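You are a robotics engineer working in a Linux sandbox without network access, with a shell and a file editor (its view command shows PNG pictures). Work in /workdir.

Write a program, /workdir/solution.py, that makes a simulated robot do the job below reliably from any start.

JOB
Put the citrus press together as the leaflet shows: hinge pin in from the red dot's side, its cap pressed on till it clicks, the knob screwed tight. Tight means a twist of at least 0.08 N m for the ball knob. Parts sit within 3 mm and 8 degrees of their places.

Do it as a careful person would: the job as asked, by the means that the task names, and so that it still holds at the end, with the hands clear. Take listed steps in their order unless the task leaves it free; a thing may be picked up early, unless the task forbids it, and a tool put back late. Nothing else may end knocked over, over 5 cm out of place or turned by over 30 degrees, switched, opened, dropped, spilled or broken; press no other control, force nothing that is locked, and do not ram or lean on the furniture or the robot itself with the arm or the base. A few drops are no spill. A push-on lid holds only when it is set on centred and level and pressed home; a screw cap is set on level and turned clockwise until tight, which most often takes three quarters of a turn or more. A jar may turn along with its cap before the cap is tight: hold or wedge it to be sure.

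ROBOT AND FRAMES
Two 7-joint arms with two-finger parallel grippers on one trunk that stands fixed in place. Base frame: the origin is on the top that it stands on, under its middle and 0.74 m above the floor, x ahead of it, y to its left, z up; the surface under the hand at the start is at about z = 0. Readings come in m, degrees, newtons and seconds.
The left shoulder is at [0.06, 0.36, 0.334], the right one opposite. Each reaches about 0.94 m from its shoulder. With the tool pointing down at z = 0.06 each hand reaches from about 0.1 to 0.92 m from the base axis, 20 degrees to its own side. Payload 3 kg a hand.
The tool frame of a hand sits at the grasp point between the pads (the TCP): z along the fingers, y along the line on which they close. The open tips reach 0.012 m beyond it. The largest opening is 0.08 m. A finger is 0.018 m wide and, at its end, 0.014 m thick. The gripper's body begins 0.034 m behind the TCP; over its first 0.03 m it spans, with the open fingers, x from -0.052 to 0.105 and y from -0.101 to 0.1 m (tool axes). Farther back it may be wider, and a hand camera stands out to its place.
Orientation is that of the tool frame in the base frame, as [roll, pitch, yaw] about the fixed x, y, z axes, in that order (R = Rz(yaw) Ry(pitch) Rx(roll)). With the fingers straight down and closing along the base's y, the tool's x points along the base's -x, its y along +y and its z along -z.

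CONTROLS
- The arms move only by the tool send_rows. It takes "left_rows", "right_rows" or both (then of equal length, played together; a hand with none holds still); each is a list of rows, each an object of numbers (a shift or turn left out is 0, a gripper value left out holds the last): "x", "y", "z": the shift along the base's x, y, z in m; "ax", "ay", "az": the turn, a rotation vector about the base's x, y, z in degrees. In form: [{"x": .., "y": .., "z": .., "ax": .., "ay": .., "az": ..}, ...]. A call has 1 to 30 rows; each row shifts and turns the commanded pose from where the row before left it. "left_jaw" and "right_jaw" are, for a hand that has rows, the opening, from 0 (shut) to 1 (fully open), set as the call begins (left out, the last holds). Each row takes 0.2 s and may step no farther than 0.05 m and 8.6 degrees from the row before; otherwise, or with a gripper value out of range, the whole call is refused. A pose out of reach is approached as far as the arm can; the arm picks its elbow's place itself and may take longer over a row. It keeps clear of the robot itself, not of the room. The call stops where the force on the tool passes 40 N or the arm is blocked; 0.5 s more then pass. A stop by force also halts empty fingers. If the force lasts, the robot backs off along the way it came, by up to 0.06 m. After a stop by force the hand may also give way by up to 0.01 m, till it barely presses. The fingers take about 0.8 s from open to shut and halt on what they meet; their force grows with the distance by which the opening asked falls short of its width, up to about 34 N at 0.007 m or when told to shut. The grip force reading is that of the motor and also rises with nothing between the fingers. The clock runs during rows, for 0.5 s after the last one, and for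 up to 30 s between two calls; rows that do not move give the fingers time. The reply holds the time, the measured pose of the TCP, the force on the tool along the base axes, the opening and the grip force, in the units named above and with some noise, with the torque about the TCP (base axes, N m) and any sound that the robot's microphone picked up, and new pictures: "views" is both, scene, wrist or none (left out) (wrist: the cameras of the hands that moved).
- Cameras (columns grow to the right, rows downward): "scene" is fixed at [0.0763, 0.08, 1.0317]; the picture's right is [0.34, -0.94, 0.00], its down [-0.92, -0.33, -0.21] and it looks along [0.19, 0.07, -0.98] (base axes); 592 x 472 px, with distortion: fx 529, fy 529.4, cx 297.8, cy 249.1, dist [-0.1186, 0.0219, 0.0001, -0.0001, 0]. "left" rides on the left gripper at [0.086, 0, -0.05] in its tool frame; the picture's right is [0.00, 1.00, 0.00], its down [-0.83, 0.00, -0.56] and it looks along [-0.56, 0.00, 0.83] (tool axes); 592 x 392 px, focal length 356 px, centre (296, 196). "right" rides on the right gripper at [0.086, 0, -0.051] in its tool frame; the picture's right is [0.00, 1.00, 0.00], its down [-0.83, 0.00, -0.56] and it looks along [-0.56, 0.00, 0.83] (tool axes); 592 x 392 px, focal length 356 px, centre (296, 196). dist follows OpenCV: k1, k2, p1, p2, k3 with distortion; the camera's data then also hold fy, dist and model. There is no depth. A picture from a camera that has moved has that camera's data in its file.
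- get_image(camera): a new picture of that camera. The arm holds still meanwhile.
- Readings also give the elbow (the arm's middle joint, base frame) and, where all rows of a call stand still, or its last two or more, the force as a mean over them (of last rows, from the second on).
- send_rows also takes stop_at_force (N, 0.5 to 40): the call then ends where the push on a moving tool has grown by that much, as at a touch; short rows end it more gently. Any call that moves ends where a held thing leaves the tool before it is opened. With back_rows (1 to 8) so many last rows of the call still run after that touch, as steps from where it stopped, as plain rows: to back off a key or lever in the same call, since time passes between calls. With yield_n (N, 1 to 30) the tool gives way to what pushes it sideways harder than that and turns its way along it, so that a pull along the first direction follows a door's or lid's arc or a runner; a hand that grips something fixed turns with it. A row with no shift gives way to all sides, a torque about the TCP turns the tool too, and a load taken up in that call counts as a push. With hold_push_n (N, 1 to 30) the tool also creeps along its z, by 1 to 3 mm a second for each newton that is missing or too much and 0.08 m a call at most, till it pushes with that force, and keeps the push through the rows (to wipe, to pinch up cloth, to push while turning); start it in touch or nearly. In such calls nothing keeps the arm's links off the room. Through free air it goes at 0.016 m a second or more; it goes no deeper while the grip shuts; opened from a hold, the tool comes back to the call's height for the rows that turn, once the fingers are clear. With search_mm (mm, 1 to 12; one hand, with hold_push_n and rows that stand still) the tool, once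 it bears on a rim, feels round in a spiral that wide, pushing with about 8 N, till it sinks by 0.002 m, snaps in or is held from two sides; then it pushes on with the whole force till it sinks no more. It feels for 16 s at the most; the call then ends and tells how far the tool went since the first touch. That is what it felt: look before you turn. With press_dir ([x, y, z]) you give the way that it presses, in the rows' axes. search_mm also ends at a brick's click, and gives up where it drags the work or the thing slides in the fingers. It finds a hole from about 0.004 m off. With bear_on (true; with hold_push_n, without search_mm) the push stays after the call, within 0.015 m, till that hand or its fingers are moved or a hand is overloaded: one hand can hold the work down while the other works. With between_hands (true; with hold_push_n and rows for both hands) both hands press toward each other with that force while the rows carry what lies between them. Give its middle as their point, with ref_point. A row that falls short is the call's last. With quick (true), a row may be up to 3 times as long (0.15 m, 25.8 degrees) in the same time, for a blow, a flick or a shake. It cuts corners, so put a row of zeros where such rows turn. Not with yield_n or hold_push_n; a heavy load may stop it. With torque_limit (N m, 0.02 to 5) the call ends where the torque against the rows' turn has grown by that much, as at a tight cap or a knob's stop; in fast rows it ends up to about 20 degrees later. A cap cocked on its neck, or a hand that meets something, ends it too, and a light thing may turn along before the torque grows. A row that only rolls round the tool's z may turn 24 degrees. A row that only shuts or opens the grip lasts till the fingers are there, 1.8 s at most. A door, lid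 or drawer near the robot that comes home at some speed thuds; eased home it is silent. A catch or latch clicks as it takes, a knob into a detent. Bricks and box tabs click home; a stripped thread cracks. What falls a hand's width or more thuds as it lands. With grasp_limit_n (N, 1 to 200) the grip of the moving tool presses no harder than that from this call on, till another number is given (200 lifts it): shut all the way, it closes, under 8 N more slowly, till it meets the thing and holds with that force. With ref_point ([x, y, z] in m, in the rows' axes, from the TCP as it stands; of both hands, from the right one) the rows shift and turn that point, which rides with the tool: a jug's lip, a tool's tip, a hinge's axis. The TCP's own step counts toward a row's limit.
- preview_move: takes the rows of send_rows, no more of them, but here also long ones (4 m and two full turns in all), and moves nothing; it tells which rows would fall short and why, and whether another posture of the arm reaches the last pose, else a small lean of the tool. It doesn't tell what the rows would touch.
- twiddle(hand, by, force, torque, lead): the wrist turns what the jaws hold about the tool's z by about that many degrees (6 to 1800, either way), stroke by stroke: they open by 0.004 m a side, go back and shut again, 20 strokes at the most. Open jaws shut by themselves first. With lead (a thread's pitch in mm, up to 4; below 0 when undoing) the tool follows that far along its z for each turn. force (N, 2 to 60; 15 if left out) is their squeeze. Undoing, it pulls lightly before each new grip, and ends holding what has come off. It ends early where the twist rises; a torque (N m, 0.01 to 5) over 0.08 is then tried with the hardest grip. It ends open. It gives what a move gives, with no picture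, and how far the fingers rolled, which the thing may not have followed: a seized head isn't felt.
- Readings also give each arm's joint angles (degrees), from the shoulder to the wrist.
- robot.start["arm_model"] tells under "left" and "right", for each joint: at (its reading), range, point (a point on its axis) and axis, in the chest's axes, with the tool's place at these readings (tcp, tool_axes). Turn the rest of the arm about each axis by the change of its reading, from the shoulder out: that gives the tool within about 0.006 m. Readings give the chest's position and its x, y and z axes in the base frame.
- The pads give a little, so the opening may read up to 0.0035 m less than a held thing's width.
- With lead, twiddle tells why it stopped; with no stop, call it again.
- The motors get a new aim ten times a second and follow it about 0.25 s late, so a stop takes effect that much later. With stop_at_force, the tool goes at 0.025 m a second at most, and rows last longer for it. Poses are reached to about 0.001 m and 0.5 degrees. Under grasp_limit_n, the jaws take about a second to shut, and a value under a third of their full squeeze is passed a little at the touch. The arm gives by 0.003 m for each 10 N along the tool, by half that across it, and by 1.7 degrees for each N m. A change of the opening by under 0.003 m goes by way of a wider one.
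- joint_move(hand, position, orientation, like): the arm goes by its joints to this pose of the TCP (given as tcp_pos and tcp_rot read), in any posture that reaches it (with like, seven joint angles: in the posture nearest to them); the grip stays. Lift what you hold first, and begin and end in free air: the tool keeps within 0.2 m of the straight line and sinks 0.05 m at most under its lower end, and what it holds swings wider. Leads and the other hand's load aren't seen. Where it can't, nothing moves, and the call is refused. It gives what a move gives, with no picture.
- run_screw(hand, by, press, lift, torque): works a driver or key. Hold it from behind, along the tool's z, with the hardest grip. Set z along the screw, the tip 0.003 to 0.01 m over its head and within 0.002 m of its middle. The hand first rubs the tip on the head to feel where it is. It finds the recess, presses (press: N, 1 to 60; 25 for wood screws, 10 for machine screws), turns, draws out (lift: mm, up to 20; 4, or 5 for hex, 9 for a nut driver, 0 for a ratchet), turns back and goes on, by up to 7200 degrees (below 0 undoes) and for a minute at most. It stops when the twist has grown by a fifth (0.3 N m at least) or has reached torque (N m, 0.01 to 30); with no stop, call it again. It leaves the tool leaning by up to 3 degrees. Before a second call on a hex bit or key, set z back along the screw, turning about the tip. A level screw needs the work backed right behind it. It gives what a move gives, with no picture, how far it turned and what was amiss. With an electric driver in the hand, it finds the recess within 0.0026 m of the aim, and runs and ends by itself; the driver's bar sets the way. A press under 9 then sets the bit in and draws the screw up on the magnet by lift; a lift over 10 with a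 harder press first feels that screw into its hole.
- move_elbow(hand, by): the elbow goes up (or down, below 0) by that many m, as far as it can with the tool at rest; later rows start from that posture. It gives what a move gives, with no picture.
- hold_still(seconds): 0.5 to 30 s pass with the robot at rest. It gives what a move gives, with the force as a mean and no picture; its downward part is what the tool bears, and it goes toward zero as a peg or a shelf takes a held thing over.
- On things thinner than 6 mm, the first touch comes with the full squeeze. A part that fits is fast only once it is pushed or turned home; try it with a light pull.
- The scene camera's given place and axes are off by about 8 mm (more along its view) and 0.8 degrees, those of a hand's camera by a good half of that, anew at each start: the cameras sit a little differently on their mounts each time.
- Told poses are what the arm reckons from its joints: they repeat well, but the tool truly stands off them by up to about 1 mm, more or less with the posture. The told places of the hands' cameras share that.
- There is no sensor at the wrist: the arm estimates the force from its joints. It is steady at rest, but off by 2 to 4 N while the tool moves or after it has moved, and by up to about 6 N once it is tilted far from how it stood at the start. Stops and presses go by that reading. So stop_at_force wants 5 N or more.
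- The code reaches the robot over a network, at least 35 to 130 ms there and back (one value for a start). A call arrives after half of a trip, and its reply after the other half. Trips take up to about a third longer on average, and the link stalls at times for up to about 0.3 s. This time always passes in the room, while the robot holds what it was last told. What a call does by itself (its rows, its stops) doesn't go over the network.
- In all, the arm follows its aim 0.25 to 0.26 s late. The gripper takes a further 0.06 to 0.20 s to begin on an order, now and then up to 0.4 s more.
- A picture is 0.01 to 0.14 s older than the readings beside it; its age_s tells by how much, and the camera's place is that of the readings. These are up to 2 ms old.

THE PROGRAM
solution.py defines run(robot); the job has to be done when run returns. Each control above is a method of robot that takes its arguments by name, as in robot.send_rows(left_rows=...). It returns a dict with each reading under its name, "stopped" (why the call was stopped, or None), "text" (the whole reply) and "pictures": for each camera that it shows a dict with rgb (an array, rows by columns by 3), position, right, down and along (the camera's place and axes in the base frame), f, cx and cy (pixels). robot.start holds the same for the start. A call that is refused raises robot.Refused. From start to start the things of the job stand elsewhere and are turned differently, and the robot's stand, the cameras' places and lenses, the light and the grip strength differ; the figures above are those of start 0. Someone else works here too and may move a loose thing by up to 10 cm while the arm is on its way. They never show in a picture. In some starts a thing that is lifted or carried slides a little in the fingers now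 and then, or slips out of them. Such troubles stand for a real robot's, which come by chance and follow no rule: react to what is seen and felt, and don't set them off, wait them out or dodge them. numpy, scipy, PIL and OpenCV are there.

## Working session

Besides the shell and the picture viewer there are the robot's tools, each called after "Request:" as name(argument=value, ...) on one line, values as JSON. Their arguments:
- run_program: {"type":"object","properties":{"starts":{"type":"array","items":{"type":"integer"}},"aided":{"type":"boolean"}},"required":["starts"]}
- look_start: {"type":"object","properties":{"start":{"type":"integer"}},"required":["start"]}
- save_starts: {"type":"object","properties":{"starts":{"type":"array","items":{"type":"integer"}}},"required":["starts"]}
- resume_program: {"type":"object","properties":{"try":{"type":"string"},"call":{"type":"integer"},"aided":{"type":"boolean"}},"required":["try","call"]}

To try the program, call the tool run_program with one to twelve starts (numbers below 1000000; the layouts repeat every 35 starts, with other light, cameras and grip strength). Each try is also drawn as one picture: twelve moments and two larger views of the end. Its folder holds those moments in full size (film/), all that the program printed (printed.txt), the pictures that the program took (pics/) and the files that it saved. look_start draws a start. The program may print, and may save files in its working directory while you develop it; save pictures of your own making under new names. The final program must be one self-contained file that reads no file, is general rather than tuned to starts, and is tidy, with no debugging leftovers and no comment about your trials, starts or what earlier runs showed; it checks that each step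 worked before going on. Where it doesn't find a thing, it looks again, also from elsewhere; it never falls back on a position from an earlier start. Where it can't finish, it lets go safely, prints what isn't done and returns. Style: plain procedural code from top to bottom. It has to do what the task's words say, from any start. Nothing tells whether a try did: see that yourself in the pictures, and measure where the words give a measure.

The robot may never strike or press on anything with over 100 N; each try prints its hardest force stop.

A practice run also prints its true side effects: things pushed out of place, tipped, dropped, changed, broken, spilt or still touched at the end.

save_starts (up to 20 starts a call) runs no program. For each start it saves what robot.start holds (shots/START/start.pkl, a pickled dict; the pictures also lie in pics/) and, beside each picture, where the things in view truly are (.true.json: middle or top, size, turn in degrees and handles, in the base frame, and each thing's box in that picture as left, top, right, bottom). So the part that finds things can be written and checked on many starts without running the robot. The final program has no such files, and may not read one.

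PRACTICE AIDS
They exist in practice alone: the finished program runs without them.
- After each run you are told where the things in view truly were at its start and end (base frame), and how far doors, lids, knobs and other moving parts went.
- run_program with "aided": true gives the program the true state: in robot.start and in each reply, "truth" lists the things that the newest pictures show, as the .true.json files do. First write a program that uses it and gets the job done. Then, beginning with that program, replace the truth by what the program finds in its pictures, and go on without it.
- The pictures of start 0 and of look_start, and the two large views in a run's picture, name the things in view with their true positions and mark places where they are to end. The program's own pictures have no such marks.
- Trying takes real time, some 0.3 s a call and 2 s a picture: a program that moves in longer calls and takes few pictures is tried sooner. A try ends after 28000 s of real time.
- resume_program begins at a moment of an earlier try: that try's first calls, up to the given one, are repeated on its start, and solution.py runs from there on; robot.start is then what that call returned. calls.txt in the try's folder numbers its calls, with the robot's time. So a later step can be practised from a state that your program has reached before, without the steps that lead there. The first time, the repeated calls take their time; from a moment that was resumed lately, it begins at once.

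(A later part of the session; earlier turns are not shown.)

```bash
cd /workdir/dev; cat src/e_grasps.py src/f_move.py
```

```text
# ---------------------------------------------------------------- how each part is taken and put

CAMERA = pose((86, 0, -50.3), np.column_stack([(0, 1, 0), (-0.827, 0, -0.562), (-0.562, 0, 0.827)]))
CAMERA[:3, :3] = Rotation.from_matrix(CAMERA[:3, :3]).as_matrix()
ROUND = ("cup", "reamer", "knob")
AXIS = {"cup": 2, "reamer": 2, "knob": 2, "pin": 0, "cap": 0}
MIDDLE = {"stand": (0, 0, 70), "cup": (0, 0, 35), "funnel": (10, 0, 22), "reamer": (0, 0, 10), "lever": (0, 0, 45),
          "pin": (0, 0, 0), "cap": (0, 0, 0), "knob": (0, 0, 15)}
# The width that the fingers take hold of, and their opening before and after.
WIDTH = {"cup": 55, "funnel": 14, "reamer": 39, "lever": 15.6, "pin": 16, "cap": 15.6, "knob": 27}
OPENING = {"cup": 74, "funnel": 34, "reamer": 58, "lever": 36, "pin": 30, "cap": 30, "knob": 46}
# The way by which a part leaves its place, in the stand's frame, and how far it goes till it is free.
WAY_OUT = {"cup": (0, 0, 6), "funnel": (0, 0, 19), "reamer": (0, 0, 13), "lever": (0, 0, 17.5),
           "pin": (42, 0, 0), "cap": (-9, 0, 0), "knob": (0, 0, 13)}
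# The knob is let go on its thread, the reamer just inside the funnel's rim, where the fingers still have room.
LET_GO = {"knob": 7, "reamer": 7.5}
# How each part is set down on the table, and by how much it may be turned about its y axis after a fall.
LYING = dict(dict.fromkeys(MIDDLE, shift()), pin=shift(z=6) @ spin(y=-6.9), cap=shift(z=7.9))
TUMBLED = {"cup": (88, 180), "funnel": (180,), "reamer": (133,), "lever": (126, -126), "pin": (90,), "cap": (90, -90),
           "knob": (75, 105, 135, 180)}
# The cost under which a way is as good as any.
EASY = 6


def bottom(name, T):
    return apply(T, MESH[name]["points"])[:, 2].min()


def lean(name, T):
    """By how many degrees a part is turned out of the way in which it is set down."""
    return abs(np.ptp(np.degrees(np.arccos(np.clip([P[2, AXIS.get(name, 2)] for P in (T, LYING[name])], -1, 1)))))


def on_rest(name):
    return name in ("pin", "cap") and name not in job["mounted"] + list(job["fallen"]) and job["at"][name][2, 3] > 15


def on_stand(name):
    return name in job["mounted"] or name in job["at"] and name != job["held"] and bottom(name, job["at"][name]) > 45


def sag(tilt):
    """How much deeper the round corner of a tilted finger reaches than the tip of an upright one."""
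    return 8.5 * np.cos(np.radians(tilt)) + 5.5 * np.sin(np.radians(abs(tilt))) - 8.5


def grasps(name, to_mount=True):
    """Tool poses in the part's frame, with what each is worth less than the best."""
    if name == "cup" and to_mount:
        return [(tool((-9, 0, 34), 0, 60), 0), (tool((-8, 0, 36), 0, 66), 0.3)]
    if name == "knob" and to_mount:
        return [(tool((0, 0, 18)), 0)]
    if name == "cap" and not to_mount and on_rest(name):
        return [(spin(x=roll) @ tool((0, 0, 8.8 + 0.085 * tilt + 0.16 * abs(roll)), heading, tilt),
                 abs(roll) / 6 + tilt / 15) for roll in (0, -7, 7, -14, 14) for tilt in (0, 25) for heading in (0, 180)]
    found = []
    for tilt in (0, 15, 30, 45) if name in ROUND and to_mount else (0, 15, 30, 45, -15, -30):
        reach = 9 + 0.115 * abs(tilt)
        where = {"cup": (0, 0, 52), "funnel": (42 + reach, 0, 29), "reamer": (0, 0, 17.5), "lever": (0, 14, 50),
                 "pin": (16 + reach, 0, 5.2), "cap": (5 - reach, 0, 5.2), "knob": (0, 0, 18)}[name]
        heading = {"funnel": 180, "lever": 90, "pin": 180}.get(name, 0)
        cost = abs(tilt - 15 * (name in ("lever", "pin"))) / (15 if name == "cap" else 40) + (tilt < 0)
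        found.append((raised(tool(where, heading, tilt), sag(tilt)), cost))
        if name not in ROUND and not to_mount:
            found.append((raised(tool(where, heading + 180, -tilt), sag(tilt)), cost + 0.5))
    if name == "cup":
        found += grasps(name)
    if name == "lever" and not to_mount:
        found += [(shift(y=along) @ G, cost + 3) for G, cost in found for along in (-45, 45)]
    return [(G, cost) for G, cost in found if clearance((G @ CAMERA)[None, :3, 3], HULL[name])[0] > 37]


def raised(T, by):
    return shift(z=by) @ T


def looking_at(T, point, distance, lowest):
    """A tool pose turned like T whose camera has the point in the middle, with the whole hand above `lowest`."""
    T, camera = pose(axes=T[:3, :3]), pose(axes=T[:3, :3]) @ CAMERA
    T[:3, 3] = point - camera[:3, 3] - distance * camera[:3, 2]
    return raised(T, max(0, lowest - apply(T, hand_points(0))[:, 2].min()))


def ways_to_take(name, T, grasp):
    """Paths to a part that stands on the table: a look, a pose over it and the grasp."""
    turns, options = [(np.eye(4), 0)], []
    if name in ROUND:
        turns = [(spin(z=turn), 0) for turn in range(0, 360, 15)]
    elif name == "pin" and on_rest(name):
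        turns += [(spin(x=roll), 0.5) for roll in (-14, 14)]
    for turn, cost in turns:
        G = T @ turn @ grasp
        look = looking_at(G, apply(T, MIDDLE[name]), 210 if name == "lever" else 160, 80)
        options.append(dict(cost=cost, turn=turn, path=[look, raised(G, 55), G]))
    return options


def ways_to_set_down(name, spots, grasp):
    options = []
    for spot in spots:
        for goal in [spot @ spin(z=turn) for turn in (range(0, 360, 15) if name in ROUND else [0])]:
            G = goal @ grasp
            options.append(dict(cost=0, goal=goal, path=[raised(G, 110), raised(G, 55), G],
                                load=apply(inv(grasp), cloud(HULL[name]))))
    return options


def ways_to_mount(name, grasp):
    """Paths that bring a held part to its place. `way` and `goal` are the part's poses in the stand's frame."""
    S, options = job["at"]["stand"], []
    out = np.array(WAY_OUT[name], float)
    if name == "cup":
        turns = [(spin(z=90 + side), entry) for side in range(-90, 91, 10) for entry in (-20, 0, 20)
                 if abs(side + entry) <= 90]
    elif name in ROUND:
        turns = [(spin(z=turn), 0) for turn in range(0, 360, 15)]
    elif name in ("pin", "cap"):
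        turns = [(spin(x=roll), roll / 2) for roll in range(-90, 91, 15)]
    else:
        turns = [(np.eye(4), 0)]
    for turn, slant in turns:
        goal = PLACE[name] @ turn
        if name == "cup":
            back = (goal @ spin(z=slant))[:3, 0]
            lean = goal @ shift(-26.5) @ spin(y=-6) @ shift(26.5) @ inv(goal)
            way = [shift(*-70 * back + (0, 0, 75)) @ lean, shift(*-70 * back + out) @ lean, shift(*out) @ lean,
                   shift(z=1)]
        elif name in ("pin", "cap"):
            outside = out + np.sign(out) * 12
            way = [shift(*outside + 55 * turn[:3, 2]), shift(*outside), shift(*np.sign(out) * 3)]
        else:
            way = [shift(z=max(55, 185 - goal[2, 3])), shift(*out), shift(z=LET_GO.get(name, 0.7))]
        way = [step @ goal for step in way]
        path = [S @ step @ grasp for step in way]
        if name in ("pin", "cap", "knob"):
            path.insert(0, looking_at(path[-1], apply(S @ goal, (0, 0, -15)), 190, 100))
        else:
            path.insert(0, S @ shift(0, -75 * (name == "funnel"), 100 if name == "cup" else 20) @ way[0] @ grasp)
        if name == "knob":
            path += [path[-1] @ spin(z=-angle) for angle in (30, 60, 90)]
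        options.append(dict(cost=abs(slant) / 50, goal=goal, way=way, path=path,
                            load=apply(inv(grasp), cloud(HULL[name]))))
    return options


def ways_to_push():
    """Paths by which shut fingers come to push on the head of the pin."""
    head, options = job["at"]["stand"] @ PLACE["pin"] @ shift(27), []
    for roll in range(-90, 91, 30):
        for heading, tilt in [(0, -20), (0, -45), (0, -70), (0, -87), (180, 45), (180, 70), (180, 87)]:
            G = head @ spin(x=roll) @ tool((0, 0, 0), heading, tilt)
            push = -head[:3, 0] @ G[:3, :3]
            G = G @ shift(*-4.3 * push - (4.4 * np.sign(round(push[0], 3)), 0, 7.9))
            path = [shift(*30 * head[:3, 0]) @ G @ shift(z=-55), shift(*14 * head[:3, 0]) @ G, G]
            options.append(dict(cost=abs(roll) / 200, path=path))
    return options


def choose_pair(hand, puts, bound):
    """The cheapest way to put the cap on while the other hand pushes on the pin."""
    pushes, best = ways_to_push(), None
    puts = filter(None, [choose(hand, [put], WIDTH["cap"], ["cap"], bound) for put in puts])
    for put in sorted(puts, key=lambda put: put["cost"]):
        push = choose(OTHER[hand], pushes, 0, ["cap", "pin"], bound - put["cost"], put["last_joints"])
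        if push:
            bound = put["cost"] + push["cost"]
            best = dict(put, cost=bound)
    return best


def choose_put(hand, name, puts, mounts, bound=np.inf):
    if name == "cap" and mounts:
        return choose_pair(hand, puts, bound)
    return choose(hand, puts, WIDTH[name] + 8, [name] + ["funnel"] * (name == "reamer" and mounts), bound)


def plan_transfer(name, sources, spots=None):
    """The best hand and grasp to take a part at one of the sources and to mount it, or to set it on a spot."""
    best, bound = None, np.inf
    for grasp, cost in grasps(name, not spots):
        takes = [dict(way, source=T) for T in sources for way in ways_to_take(name, T, grasp)]
        puts = ways_to_set_down(name, spots, grasp) if spots else ways_to_mount(name, grasp)
        for hand in SIDE:
            take = choose(hand, takes, OPENING[name], [name], bound - cost)
            if not take:
                continue
            put = choose_put(hand, name, puts, not spots, bound - cost - take["cost"])
            if put:
                bound = cost + take["cost"] + put["cost"]
                best = dict(name=name, hand=hand, grasp=grasp, take=take, put=put, cost=bound, mounts=not spots)
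    return best


def free_spots(name):
    """Lists of poses in which a part could be set down on bare table, the best places first."""
    grid = np.stack(np.meshgrid(np.arange(75, 500, 15), np.arange(-360, 740, 15), [10]), -1).reshape(-1, 3)
    inside = np.minimum(grid[:, 1] - job["table"][0], job["table"][1] - grid[:, 1])
    solids = obstacles([name])[1:] + arm_foot("left") + arm_foot("right")
    room = np.minimum(clearance(grid, solids, 130), inside - 20) - abs(cloud(HULL[name])[:, :2]).max()
    worth = np.where(room > 12, room - 0.15 * np.linalg.norm(grid - job["at"][name][:3, 3], axis=1), -999)
    while worth.max() > -999:
        spot = grid[worth.argmax()]
        worth[np.linalg.norm(grid - spot, axis=1) < 75] = -999
        yield [flat(*spot[:2], yaw) @ LYING[name] for yaw in range(0, 1 if name in ROUND else 360, 30)]


def plan_detour(name):
    """A way to set a part down elsewhere, so that it can be mounted from there. The cost is that of the mounting."""
    best = None
    for tries, poses in enumerate(free_spots(name)):
        if tries > (2 if best else 9):
            break
        for _ in range(3):
            second = plan_transfer(name, poses)
            if not second or best and second["cost"] > best["cost"] - 0.5:
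                break
            first = plan_transfer(name, [job["at"][name]], [second["take"]["source"]])
            if first:
                best = dict(first, cost=second["cost"])
                break
            poses = [T for T in poses if T is not second["take"]["source"]]
    return best


def least_cost(name, mounts, bound):
    """What it costs to take a part up or to mount it with any hand and grasp, as far as that lies under the bound."""
    for grasp, cost in grasps(name, mounts):
        ways = ways_to_mount(name, grasp) if mounts else ways_to_take(name, job["at"][name], grasp)
        for hand in SIDE:
            if mounts:
                way = choose_put(hand, name, ways, True, bound - cost)
            else:
                way = choose(hand, ways, OPENING[name], [name], bound - cost)
            bound = cost + way["cost"] if way else bound
            if bound < EASY:
                return bound
    return bound


def difficulty(names, bound):
    worst = 0
    for name in names:
        for mounts in (False, True):
            worst = max(worst, least_cost(name, mounts, bound)) if worst < bound else bound
    return worst


def move_stand(T):
    """What is on the stand goes along with it."""
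    step = upright(T) @ inv(upright(job["at"]["stand"]))
    job["at"].update({name: step @ job["at"][name] for name in job["at"] if on_stand(name)})


def stand_places():
    """Poses to which the stand has a free way over the table: roomy ones before both arms first."""
    S = job["at"]["stand"]
    body = np.vstack([apply(inv(S) @ job["at"][name], cloud(HULL[name], 18)) for name in job["mounted"]])
    solids = obstacles(job["mounted"])[1:] + arm_foot("left") + arm_foot("right")
    steps = np.array([(x, y, turn) for x in range(-150, 151, 30) for y in range(-210, 211, 30)
                      for turn in range(-90, 91, 30) if job["table"][0] + 110 < S[1, 3] + y < job["table"][1] - 110])
    goals = [shift(x, y) @ S @ spin(z=turn) for x, y, turn in steps]
    room = clearance(np.stack([apply(T, body) for T in goals]), solids, 50).min(1)
    off_middle = np.linalg.norm(S[:2, 3] + steps[:, :2] - (340, 90), axis=1)
    worth = np.where(room > 14, room - 0.2 * off_middle - 0.08 * np.linalg.norm(steps, axis=1), -999)
    least = min(14, room_along([S], body, solids) - 2)
    while worth.max() > -999:
        i = worth.argmax()
        worth[i] = -999
        if room_along([between(S, goals[i], share / 8) for share in range(9)], body, solids) > least:
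            worth[np.linalg.norm((steps - steps[i]) * (1, 1, 1.7), axis=1) < 65] = -999
            yield goals[i]


def hinge_grasps():
    """Tool poses, in the stand's frame, that take the pin's head and the cap between the fingers."""
    return [(tool((-1.3, HINGE_Y, HINGE_Z + 3), heading, tilt), abs(tilt) / 40)
            for heading in (90, 270) for tilt in range(-30, 46, 15)]


def way_to_slide(goal):
    """The best hand and grasp to take the stand by its column and to slide it to a pose."""
    S, options = job["at"]["stand"], []
    holds = [(tool((0, HINGE_Y, height), heading, tilt), cost) for height, heading, tilt, cost in
             [(137, 90, 0, 0), (137, 270, 0, 0), (134, 0, 0, 1), (134, 180, 0, 1), (110, 270, 60, 2)]]
    for grasp, cost in hinge_grasps() if "cap" in job["checked"] else holds:
        G = S @ grasp
        approach = [looking_at(G, apply(S, MIDDLE["stand"]), 230, 200), G @ shift(z=-55), G]
        slide = [between(S, goal, share / 4) @ grasp for share in range(1, 5)] + [goal @ grasp @ shift(z=-55)]
        squeeze = hand_cost(dict(path=approach), wide(), []) + hand_cost(dict(path=slide), wide(), job["mounted"])
        options.append(dict(cost=cost, hand_cost=squeeze, path=approach + slide, grasp=grasp, goal=goal))
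    ways = filter(None, [choose(hand, options, wide(), job["mounted"], 14) for hand in SIDE])
    return min(ways, key=lambda way: way["cost"], default=None)


def wide():
    """The opening with which the fingers go over the stand's column."""
    return 76 if "cap" in job["mounted"] else 60


def plan_slide(names):
    """A way to slide the stand to where the named parts are easier to mount, if it is hard where it stands."""
    S, best, bound = job["at"]["stand"], None, difficulty(names, 20) - 2.5
    ways = filter(None, map(way_to_slide, stand_places()))
    for _ in range(16):
        way = next(ways, None) if bound > EASY else None
        if not way:
            break
        move_stand(way["goal"])
        cost = difficulty(names, bound)
        move_stand(S)
        if cost < bound:
            best, bound = way, cost - 1
    return best


def plan_next(name):
    """The next transfer on the way to mounting a part."""
    direct = None if name == "cap" and on_rest(name) else plan_transfer(name, [job["at"][name]])
    if direct and (direct["cost"] < 9 or name in job["set down"]):
        return direct
    detour = plan_detour(name)
    if direct and (not detour or detour["cost"] > direct["cost"] - 3):
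        return direct
    if not detour:
        raise Trouble("the hands find no room to mount the %s" % name)
    return detour


def plan_put(name, mounts):
    """A new way for a part that is in the fingers already: to its place if it can, or else to a free spot."""
    hand, grasp = job["holder"], inv(job["in_hand"])
    put = choose_put(hand, name, ways_to_mount(name, grasp), True) if mounts else None
    if put:
        return dict(name=name, hand=hand, put=put, mounts=True)
    for spots in free_spots(name):
        put = choose_put(hand, name, ways_to_set_down(name, spots, grasp), False)
        if put:
            return dict(name=name, hand=hand, put=put, mounts=False)
    raise Trouble("there is no place to put the %s" % name)

# ---------------------------------------------------------------- moving

STILL = np.zeros((1, 6))


def call(control, **arguments):
    try:
        job["read"] = getattr(job["robot"], control)(**arguments)
    except job["robot"].Refused as refusal:
        raise Trouble("%s was refused: %s" % (control, refusal))
    job["heard"] += str(job["read"].get("heard") or "")
    return job["read"]


def reading(hand, name):
    return np.array(job["read"][hand + "_" + name], float)


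def tcp(hand):
    axes = Rotation.from_euler("xyz", reading(hand, "tcp_rot"), degrees=True).as_matrix()
    return pose(1000 * reading(hand, "tcp_pos"), axes)


def gap(hand):
    return 1000 * reading(hand, "finger_gap")


def rows_along(poses, step=25):
    """Rows through the poses, rounded so that the rounding does not add up."""
    marks = [np.zeros(6)]
    for A, B in zip(poses, poses[1:]):
        leg, (length, angle) = np.concatenate(difference(A, B)), apart(A, B)
        count = int(max(length / step, angle / 7)) + 1
        marks += [marks[-1] + leg * (i + 1) / count for i in range(count)]
    return np.diff(np.round(marks, 1), axis=0)


def expect(hand, T):
    """Notes where the hand was sent. The arm scatters round its aim, so a reading corrects that only in part."""
    length, angle = apart(T, tcp(hand))
    job["sent"][hand] = between(T, tcp(hand), 0.3) if length < 1.6 and angle < 1 else tcp(hand)


def named(rows):
    return [dict(zip(("x", "y", "z", "ax", "ay", "az"), row.tolist())) for row in rows / [1e3, 1e3, 1e3, 1, 1, 1]]


def send(hand, rows, **options):
    """Plays rows and tells whether they ran to their end."""
    for first in range(0, len(rows), 30):
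        part, T = rows[first:first + 30], job["sent"][hand]
        call("send_rows", **{hand + "_rows": named(part)}, **options)
        for row in part:
            T = pose(T[:3, 3] + row[:3], spin(*row[3:])[:3, :3] @ T[:3, :3])
        if job["read"]["stopped"]:
            job["sent"] = {each: tcp(each) for each in SIDE}
            return False
        if part.any():
            expect(hand, T)
    return True


def shift_both(steps):
    """Shifts the aims of both hands at once. Under load the hands fall short of them."""
    call("send_rows", **{hand + "_rows": named(np.tile([*step / 2, 0, 0, 0], (2, 1))) for hand, step in steps.items()})
    for hand, step in steps.items():
        job["sent"][hand] = tcp(hand) if job["read"]["stopped"] else shift(*step) @ job["sent"][hand]


def leave_trail(hand, poses):
    """Keeps the way by which a hand came out of free air, less any loops."""
    trail = job["trail"][hand]
    for T in poses:
        again = [i for i, old in enumerate(trail) if max(apart(old, T)) < 3]
        trail[again[0] if again else len(trail):] = [T]


def move(hand, *poses, step=25):
    if not send(hand, rows_along([job["sent"][hand], *poses], step)):
        raise Trouble("the %s hand was stopped: %s" % (hand, job["read"]["stopped"]))
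    if "short by" in job["read"]["text"] and apart(tcp(hand), poses[-1])[0] > 3 or apart(tcp(hand), poses[-1])[0] > 9:
        job["shunned"][hand].append(reading(hand, "joint angles"))
        raise Trouble("the %s hand fell short" % hand)
    leave_trail(hand, poses)


def feel(hand, T, force=10, step=4):
    """Moves slowly till something pushes back, and tells whether it got there."""
    arrived = send(hand, rows_along([job["sent"][hand], T], step), stop_at_force=force)
    if arrived:
        leave_trail(hand, [T])
    return arrived


def hop(hand, T, joints):
    orientation = Rotation.from_matrix(T[:3, :3]).as_euler("xyz", degrees=True)
    call("joint_move", hand=hand, position=(T[:3, 3] / 1000).tolist(), orientation=orientation.tolist(),
         like=joints.tolist())
    expect(hand, T)
    if job["read"]["stopped"]:
        raise Trouble("the %s arm was stopped: %s" % (hand, job["read"]["stopped"]))


def back_out(hand):
    """Takes the hand back the way it came: by rows, or else by the joints."""
    trail = job["trail"][hand]
    if trail and max(apart(trail[0], tcp(hand))) > 3:
        try:
            move(hand, *trail[::-1], step=15)
        except Trouble:
            if job["read"]["stopped"]:
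                raise
            del trail[int(np.argmin([apart(T, tcp(hand))[0] for T in trail])) + 1:]
            while trail:
                hop(hand, trail.pop(), reading(hand, "joint angles"))


def jaws(hand, opening, force=200):
    send(hand, np.repeat(STILL, 2, 0), grasp_limit_n=force, **{hand + "_jaw": float(np.clip(opening / 80, 0, 1))})


def in_hops(way):
    """Cuts a way into hops so short that the arm does not look for a way of its own."""
    for a, b in zip(way, way[1:]):
        yield from np.linspace(a, b, int(abs((b - a) / [50, 35, 50, 40, 70, 60, 150]).max()) + 2)[1:]


def swing(hand, T, posture):
    """Takes the arm by its joints to a tool pose in a given posture. A posture that fails is shunned from then on."""
    points = hand_points(gap(hand))[::2]
    if job["holder"] == hand:
        points = np.vstack([points, apply(job["in_hand"], cloud(HULL[job["held"]], 12))])
    solids = obstacles([job["held"]]) + arm_hull(OTHER[hand], reading(OTHER[hand], "joint angles"))
    joints, job["trail"][hand] = posture, []
    try:
        for joints in in_hops(route(hand, reading(hand, "joint angles"), posture, points, solids)):
            hop(hand, T if np.allclose(joints, posture) else tool_poses(hand, joints)[0], joints)
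    except Trouble:
        job["shunned"][hand].append(joints)
        raise
    job["trail"][hand] = [T]


def parked(hand):
    return abs(reading(hand, "joint angles") - PARK[hand]).max() < 7


def park(hand):
    if not parked(hand):
        back_out(hand)
        swing(hand, tool_poses(hand, PARK[hand])[0], PARK[hand])


def set_out(hand, way):
    park(OTHER[hand])
    swing(hand, way["path"][0], way["joints"])


def visit(hand, poses):
    """Takes the hand to whichever of the poses suits the arm best, and tells whether there was one."""
    way = choose(hand, [dict(cost=cost, path=[T]) for T, cost in poses], 80, [job["held"]])
    if way:
        set_out(hand, way)
    return way is not None
```

```bash
cd /workdir/dev; cat src/g_fit.py src/h_see.py
```

```text
# ---------------------------------------------------------------- fitting the shapes to pictures
# A thing in a view is a mesh with a chain: poses and names of unknown nudges that lead from the camera to it.

def nudge(x):
    return shift(*x[:3]) @ spin(*x[3:])


def resolve(chain, state):
    T, frames = np.eye(4), {}
    for link in chain:
        if isinstance(link, str):
            frames[link] = T
            link = nudge(state[link]) if link in state else np.eye(4)
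        T = T @ link
    return T, frames


def new_view(hand, reply):
    picture = reply["pictures"][hand]
    rgb = np.asarray(picture["rgb"], np.float32)
    soft = cv2.GaussianBlur(rgb, (0, 0), 0.7)
    red, green, blue = cv2.split(soft)
    return dict(hand=hand, tool=tcp(hand), gap=gap(hand), rgb=rgb, f=picture["f"], size=np.array(rgb.shape[1::-1]),
                centre=np.array([picture["cx"], picture["cy"]]) - 0.5,
                layers=cv2.merge([soft.mean(2), 1.5 * (red - green), 1.2 * (green - blue)]))


def look(hand):
    send(hand, np.repeat(STILL, 2, 0), views="wrist")
    return new_view(hand, job["read"])


def project(view, points):
    return points[..., :2] / np.maximum(points[..., 2:], 1) * view["f"] + view["centre"]


def sample(image, pixels):
    x, y = pixels.astype(np.float32).reshape(len(pixels), -1, 2).transpose(2, 0, 1)
    values = cv2.remap(image, x, y, cv2.INTER_LINEAR, borderMode=cv2.BORDER_REPLICATE)
    return values.reshape(pixels.shape[:-1] + image.shape[2:])


def facing(shape, T):
    return ((inv(T)[:3, 3] - shape["points"][shape["faces"][:, 0]]) * shape["normals"]).sum(1) > 0


def hidden(view, points, scene):
    pixels, covered = project(view, points), np.zeros(len(points), bool)
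    for shape, T in scene:
        corners = apply(T, shape["points"])
        spots = project(view, corners)
        near = np.flatnonzero((pixels > spots.min(0)).all(1) & (pixels < spots.max(0)).all(1) & ~covered)
        if not len(near):
            continue
        faces = shape["faces"][facing(shape, T)]
        M = np.concatenate([spots[faces], np.ones((len(faces), 3, 1))], 2)
        good = (corners[faces, 2] > 8).all(1) & (abs(np.linalg.det(M)) > 0.05)
        faces, M = faces[good], np.linalg.inv(M[good])
        shares = [np.column_stack([pixels[near], np.ones(len(near))]) @ M[:, :, k].T for k in range(3)]
        i, j = np.nonzero((shares[0] > 0) & (shares[1] > 0) & (shares[2] > 0))
        depth = 1 / sum(shares[k][i, j] / corners[faces[j, k], 2] for k in range(3))
        covered[near[i[depth < points[near[i], 2] - 0.8]]] = True
    return covered


def outline(view, shape, T, others=(), step=3.5):
    """Points, in the camera's frame, on the edges of a shape that show, and the edges' normals in the picture."""
    a, b = facing(shape, T)[shape["sides"].T]
    ends = apply(T, shape["points"])[shape["edges"][(a != b) | (a & shape["crease"])]]
    ends = ends[(ends[:, :, 2] > 20).all(1)]
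    run = project(view, ends[:, 1]) - project(view, ends[:, 0])
    length = np.linalg.norm(run, axis=1) + 1e-9
    marks = np.arange(step / 2, length.sum(), step)
    edge = np.searchsorted(np.cumsum(length), marks)
    share = ((np.cumsum(length)[edge] - marks) / length[edge])[:, None]
    points = ends[edge, 0] * share + ends[edge, 1] * (1 - share)
    pixels = project(view, points)
    keep = np.flatnonzero((pixels > 4).all(1) & (pixels < view["size"] - 5).all(1))
    keep = keep[~hidden(view, points[keep], [(shape, T), *others])]
    return points[keep], (run[edge, ::-1] * [1, -1] / length[edge, None])[keep]


def find_edges(view, pixels, normals, width):
    """How far along its normal the nearest clear edge lies from each pixel, and how clear that edge is."""
    offsets = np.arange(-np.ceil(2.5 * width) - 1.5, np.ceil(2.5 * width) + 1.6, 0.5)
    lines = pixels[:, None] + offsets[:, None] * normals[:, None]
    along = (normals[:, ::-1] * [1, -1])[:, None]
    profile = np.mean([sample(view["layers"], lines + k * along) for k in (-2, -1, 0, 1, 2)], 0)
    slope = np.linalg.norm(profile[:, 3:] - profile[:, :-3], axis=2) / 1.5 / (profile[:, :, :1].mean(1) + 25)
    offsets, inner = offsets[1:-4] + 0.75, slope[:, 1:-1]
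    score = (inner >= slope[:, :-2]) * (inner > slope[:, 2:]) * inner / (inner + 0.08)
    best = (score * np.exp(-0.5 * (offsets / width) ** 2)).argmax(1)
    a, b, c = [slope[np.arange(len(best)), best + k] for k in range(3)]
    found = offsets[best] + 0.25 * np.clip((a - c) / np.minimum(a - 2 * b + c, -1e-9), -1, 1)
    return found, score.any(1) * b ** 2 / (b ** 2 + 0.05 ** 2)


def scene_of(view, state):
    """The shapes of a view in the camera's frame, with the frames of their nudges."""
    return [(MESH[name], *resolve(chain, state)) for name, chain in view["things"]]


def edges_of(view, state, name):
    """For each thing of that name in the view: its outline, and the frames of its nudges."""
    scene = scene_of(view, state)
    for i, (shape, T, frames) in enumerate(scene):
        if view["things"][i][0] == name:
            others = [other[:2] for k, other in enumerate(scene) if k != i
                      and {name, view["things"][k][0]} != {"pad", "finger"} and view["things"][k][0] != "pad"]
            points, normals = outline(view, shape, T, others)
            if len(points) > 4:
                yield points, normals, frames


def fit(views, names, spread, reach=4, state=None):
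    """Finds the nudges that lay the named things' outlines on the pictures' edges.

    `spread` tells how large each nudge is likely to be, `reach` how many pixels off the outlines may lie at first.
    Gives the nudges and the share of each outline that was seen, with the count of all "points" seen.
    """
    keys = list(spread)
    state = {key: np.array((state or {}).get(key, np.zeros(6)), float) for key in keys}
    stiffness = 1 / np.maximum(np.concatenate([spread[key] for key in keys]), 1e-3) ** 2
    for width in [*np.geomspace(reach, 1, 2 + int(2.6 * np.log(reach))), 1]:
        slopes, misses, weights, owners = [np.zeros((0, 6 * len(keys)))], [[]], [[]], []
        for view in views:
            for name in names:
                for points, normals, frames in edges_of(view, state, name):
                    miss, weight = find_edges(view, project(view, points), normals, width)
                    pull = np.column_stack([normals, -(normals * points[:, :2]).sum(1) / points[:, 2]])
                    pull *= view["f"] / points[:, 2:]
                    slope = np.zeros((len(points), len(keys), 6))
                    for key, F in frames.items():
                        if key in spread:
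                            twist = np.radians(np.cross(points - F[:3, 3] - F[:3, :3] @ state[key][:3], pull))
                            slope[:, keys.index(key)] = np.hstack([pull @ F[:3, :3], twist @ F[:3, :3]])
                    slopes.append(slope.reshape(len(points), -1))
                    misses.append(miss)
                    weights.append(weight)
                    owners += [name] * len(points)
        J, miss, weight = np.vstack(slopes), np.concatenate(misses), np.concatenate(weights)
        x, change = np.concatenate([state[key] for key in keys]), np.zeros(J.shape[1])
        for _ in range(4):
            trust = weight / (1 + ((miss - J @ change) / (0.7 * width)) ** 2) ** 2 / (2 * width) ** 2
            change = np.linalg.solve((J.T * trust) @ J + np.diag(stiffness), J.T @ (trust * miss) - stiffness * x)
        state = dict(zip(keys, (x + change).reshape(-1, 6)))
    seen = weight * (abs(miss - J @ change) < 1.2)
    shares = {name: seen[np.array(owners) == name].sum() / max(owners.count(name), 20) for name in names}
    return state, dict(shares, points=seen.sum())


def edge_maps(view):
    """How clear an edge there is near each pixel, for eight directions of its normal."""
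    if "edge_maps" not in view:
        light = cv2.blur(view["layers"][:, :, 0], (7, 7)) + 25
        dx, dy = [cv2.Sobel(view["layers"], cv2.CV_32F, *order) / 8 for order in ((1, 0), (0, 1))]
        maps = []
        for angle in np.arange(8) * np.pi / 8:
            across, along = [np.linalg.norm(dx * float(np.cos(a)) + dy * float(np.sin(a)), axis=2) / light
                             for a in (angle, angle + np.pi / 2)]
            clear = np.maximum(across - along, 0) ** 2
            clear = cv2.dilate(clear / (clear + 0.05 ** 2), np.ones((2, 2), np.uint8), anchor=(0, 0))
            maps.append(cv2.GaussianBlur(clear, (0, 0), 0.8))
        view["edge_maps"] = np.pad(np.array(maps), ((0, 0), (1, 1), (1, 1)))
    return view["edge_maps"]


def edge_score(maps, pixels, normals):
    direction = np.round(np.arctan2(normals[..., 1], normals[..., 0]) * 8 / np.pi).astype(int) % 8
    x, y = [np.clip(pixels[..., i].astype(int) + 1, 0, maps.shape[2 - i] - 1) for i in (0, 1)]
    return maps[direction, y, x].mean(-1)


def sweep(views, name, key, reach, turns, step, around=np.zeros(6)):
    """The nudge under which a thing's outlines meet most edges, from a grid of shifts and a list of turns."""
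    axes = [np.arange(-(r // step), r // step + 1) * step for r in reach]
    shifts = np.stack(np.meshgrid(*axes), -1).reshape(-1, 3)
    best, top = around, 0
    for turn in turns:
        score = np.zeros(len(shifts))
        for view in views:
            for points, normals, frames in edges_of(view, {key: around + (0, 0, 0, *turn)}, name):
                every = len(points) // 250 + 1
                pixels = project(view, points[::every] + (shifts @ frames[key][:3, :3].T)[:, None])
                score += edge_score(edge_maps(view), pixels, normals[::every]) * min(1, len(points) / 30)
        score *= 1 - 0.1 * np.linalg.norm(shifts, axis=1) / max(reach)
        if score.max() > top:
            best, top = around + (*shifts[score.argmax()], *turn), score.max()
    return {key: best}

# ---------------------------------------------------------------- measuring where things are

# How far a thing may lie from where it is thought to be: x, y, z and the turns about them, in its own frame.
ON_TABLE = (5, 5, 0, 0, 0, 6)
PLAY = {"cup": (2, 2, 0, 0, 0, 0), "funnel": (0.7, 0.7, 0.2, 0.3, 0.3, 3), "reamer": (0.8, 0.8, 0.2, 0.3, 0.3, 0),
        "lever": (1.5, 2, 0.5, 0.7, 0.7, 1), "pin": (3, 0.1, 0.1, 0, 0.3, 0.3), "cap": (3, 0.2, 0.2, 0, 1, 1),
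        "knob": (2.5, 1, 3, 1, 1, 0)}
HINGED = (1.5, 0.3, 0.1, 0.1, 0.4, 1)
ASKEW = (8, 8, 8, 12, 12, 12)
STAND_NEAR = (0.6, 0.6, 0, 0, 0, 0.3)
IN_FINGERS = (0.4, 0.06, 0.4, 0.15, 0.8, 0.2)
SLIDE = (5, 0.2, 5, 0.5, 15, 0.7)
ARM_ERROR = (0.7, 0.7, 0.7, 0.1, 0.1, 0.1)
CAMERA_ERROR = (3, 3, 3, 0.5, 0.5, 0.5)


def furnish(view, slack="slack"):
    """Puts the fingers and all known things into a view."""
    eye = ["lens", job["eye"][view["hand"]]]
    room, stand, things = eye + [slack, inv(view["tool"])], job["at"].get("stand"), []
    for side in (0, 180):
        things += [(name, eye + [spin(z=side) @ shift(y=view["gap"] / 2)]) for name in ("finger", "pad")]
    for name, T in job["at"].items():
        if name == job["held"]:
            if view["hand"] == job["holder"]:
                things.append((name, eye + [name, job["in_hand"]]))
        elif name in job["mounted"][1:]:
            place = inv(upright(stand)) @ stand @ PLACE[name]
            things.append((name, room + [upright(stand), "stand", place, name]))
        else:
            things.append((name, room + [upright(T), name, inv(upright(T)) @ T]))
    view["things"] = things
    return view


def adopt(view, state, names):
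    """Takes over the fitted poses of the named things; what is mounted goes along with the stand."""
    for name, chain in view["things"]:
        if name in names or "stand" in names and name in job["mounted"]:
            T = inv(job["eye"][view["hand"]]) @ resolve(chain, state)[0]
            if name == job["held"]:
                job["in_hand"] = T
            job["at"][name] = view["tool"] @ T


def about_z(angles):
    return [(0, 0, angle) for angle in angles]


def locate(view, name, reach=14):
    """Measures a thing that stands near its known place, and tells how well it showed."""
    furnish(view)
    turns = about_z([0] if name in ROUND else [-6, -3, 0, 3, 6])
    state = sweep([view], name, name, (reach, reach, 0), turns, 1.0)
    spread = {name: np.array(ON_TABLE) * 3, "slack": ARM_ERROR}
    state, seen = fit([view], [name], spread, 3, state)
    if seen[name] > 0.3:
        adopt(view, state, [name])
    return seen[name]


def check_grip(view):
    """Measures how the held part sits in the fingers. A large slide is believed only if it fits clearly better."""
    name = job["held"]
    state, seen = fit([furnish(view)], [name], {name: IN_FINGERS})
    swept = sweep([view], name, name, (8, 0, 8), [(0, turn, 0) for turn in range(-24, 25, 3)], 0.7)
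    for start, reach in ((state, 7), (swept, 3)):
        slid, seen_slid = fit([view], [name], {name: SLIDE}, reach, start)
        if seen_slid[name] > seen[name] + 0.07 and seen_slid["points"] > seen["points"] + 5:
            state, seen = slid, seen_slid
    adopt(view, state, [name])
    return seen[name]


def furnish_all(views):
    """Furnishes views, and gives how far the arm may have been off at each."""
    for i, view in enumerate(views):
        furnish(view, "slack %d" % i)
    return {"slack %d" % i: ARM_ERROR for i in range(len(views))}


def check_stand(*views, near=False):
    """Measures the stand and what is on it. From near by, too little of it shows to change much."""
    names = job["mounted"]
    if not near:
        job["at"]["stand"] = upright(job["at"]["stand"])
    spread = dict(furnish_all(views), stand=STAND_NEAR if near else ON_TABLE)
    spread.update({name: HINGED if name == "lever" and "pin" in names else PLAY[name] for name in names[1:]})
    state, seen = fit(views, names, spread, 7)
    if not near and seen["stand"] < 0.6:
        start = sweep(views[-1:], "stand", "stand", (12, 12, 0), about_z(np.arange(-6, 7, 1.5)), 1)
        moved, seen_moved = fit(views, names, spread, state=start)
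        if seen_moved["stand"] > seen["stand"] + 0.08:
            state, seen = moved, seen_moved
    adopt(views[-1], state, names)
    return seen


def look_from(side, tilt, point, distance, lowest, hands):
    """A picture of a point with the camera toward one side, by the first of the hands that gets there."""
    poses = [(looking_at(tool((0, 0, 0), side + turn, tilt + more), point, distance, lowest), np.hypot(turn, more) / 25)
             for turn in (-40, -20, 0, 20, 40) for more in (-30, -15, 0, 15, 30)]
    for hand in hands:
        if visit(hand, poses):
            return [look(hand)]
    return []


def look_at_stand(side, hands):
    return look_from(side, 15, apply(job["at"]["stand"], MIDDLE["stand"]), 250, 200, hands)


def seat(name):
    """The frame in which a part's place is reckoned: the stand's, but the knob follows the play of the lever."""
    return job["at"]["lever"] @ inv(PLACE["lever"]) if name == "knob" else job["at"]["stand"]


def in_place(name):
    """The lever's eye has to be in line with the holes in the cheeks."""
    step, turn = difference(PLACE[name], inv(seat(name)) @ job["at"][name])
    return np.linalg.norm(step) < 3 and np.linalg.norm(turn) < 6 and (name != "lever" or abs(step[1]) < 1.4)


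def find_askew(views, name):
    """Measures a part that lies on the stand somewhere near its place, and tells whether there is one."""
    spread = dict(furnish_all(views), **{name: ASKEW})
    turns = [(a, b, c) for a in (-16, -8, 0, 8, 16) for b in (-16, -8, 0, 8, 16)
             for c in ((-24, -12, 0, 12, 24) if name == "funnel" else (0,))]
    swept = sweep(views[-3:], name, name, (10, 10, 10), turns, 2, np.array([0, 0, 6, 0, 0, 0]))
    state, seen = max([fit(views, [name], spread, 5, start) for start in (swept, None)], key=lambda f: f[1]["points"])
    adopt(views[-1], state, [name])
    return seen[name] > 0.5


def inspect(name, first_views=()):
    """Looks at the stand from several sides till a part shows in its place.

    If it does not, it counts as not mounted, and its pose is kept only if it lies askew on the stand.
    """
    job["mounted"] += [name] * (name not in job["mounted"])
    job["at"][name], views = seat(name) @ PLACE[name], []
    for side in (None, 180, 90, 270, 0):
        for view in first_views if side is None else look_at_stand(side, sorted(SIDE, key=parked)):
            seen = check_stand(view)
            if seen["stand"] < 0.35:
                raise Trouble("the stand is not where it was")
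            views.append(view)
            if seen[name] > 0.48 and in_place(name):
                return True
    askew = views and name in ("funnel", "reamer", "lever") and find_askew(views, name)
    if not (askew and in_place(name)):
        job["mounted"].remove(name)
    if not askew:
        del job["at"][name]
    return name in job["mounted"]


def calibrate(hand):
    """Finds how the camera truly sits on the hand, from the pads and from several sides of the stand."""
    views = [view for side in (90, 180, 270) for view in look_at_stand(side, [hand])]
    if not views:
        return
    spread = dict(furnish_all(views), lens=CAMERA_ERROR, stand=ON_TABLE)
    state, _ = fit(views, ["stand", "pad"], spread, 14)
    start = state | sweep(views[:1], "pad", "lens", (3.5, 3.5, 5), about_z([0]), 0.35, state["lens"])
    state, seen = fit(views, ["stand", "pad"], spread, 3, start)
    if seen["stand"] < 0.45 or seen["pad"] < 0.4:
        raise Trouble("the stand is not where it was")
    job["eye"][hand] = nudge(state["lens"]) @ job["eye"][hand]
    move_stand(job["at"]["stand"] @ nudge(state["stand"]))
```

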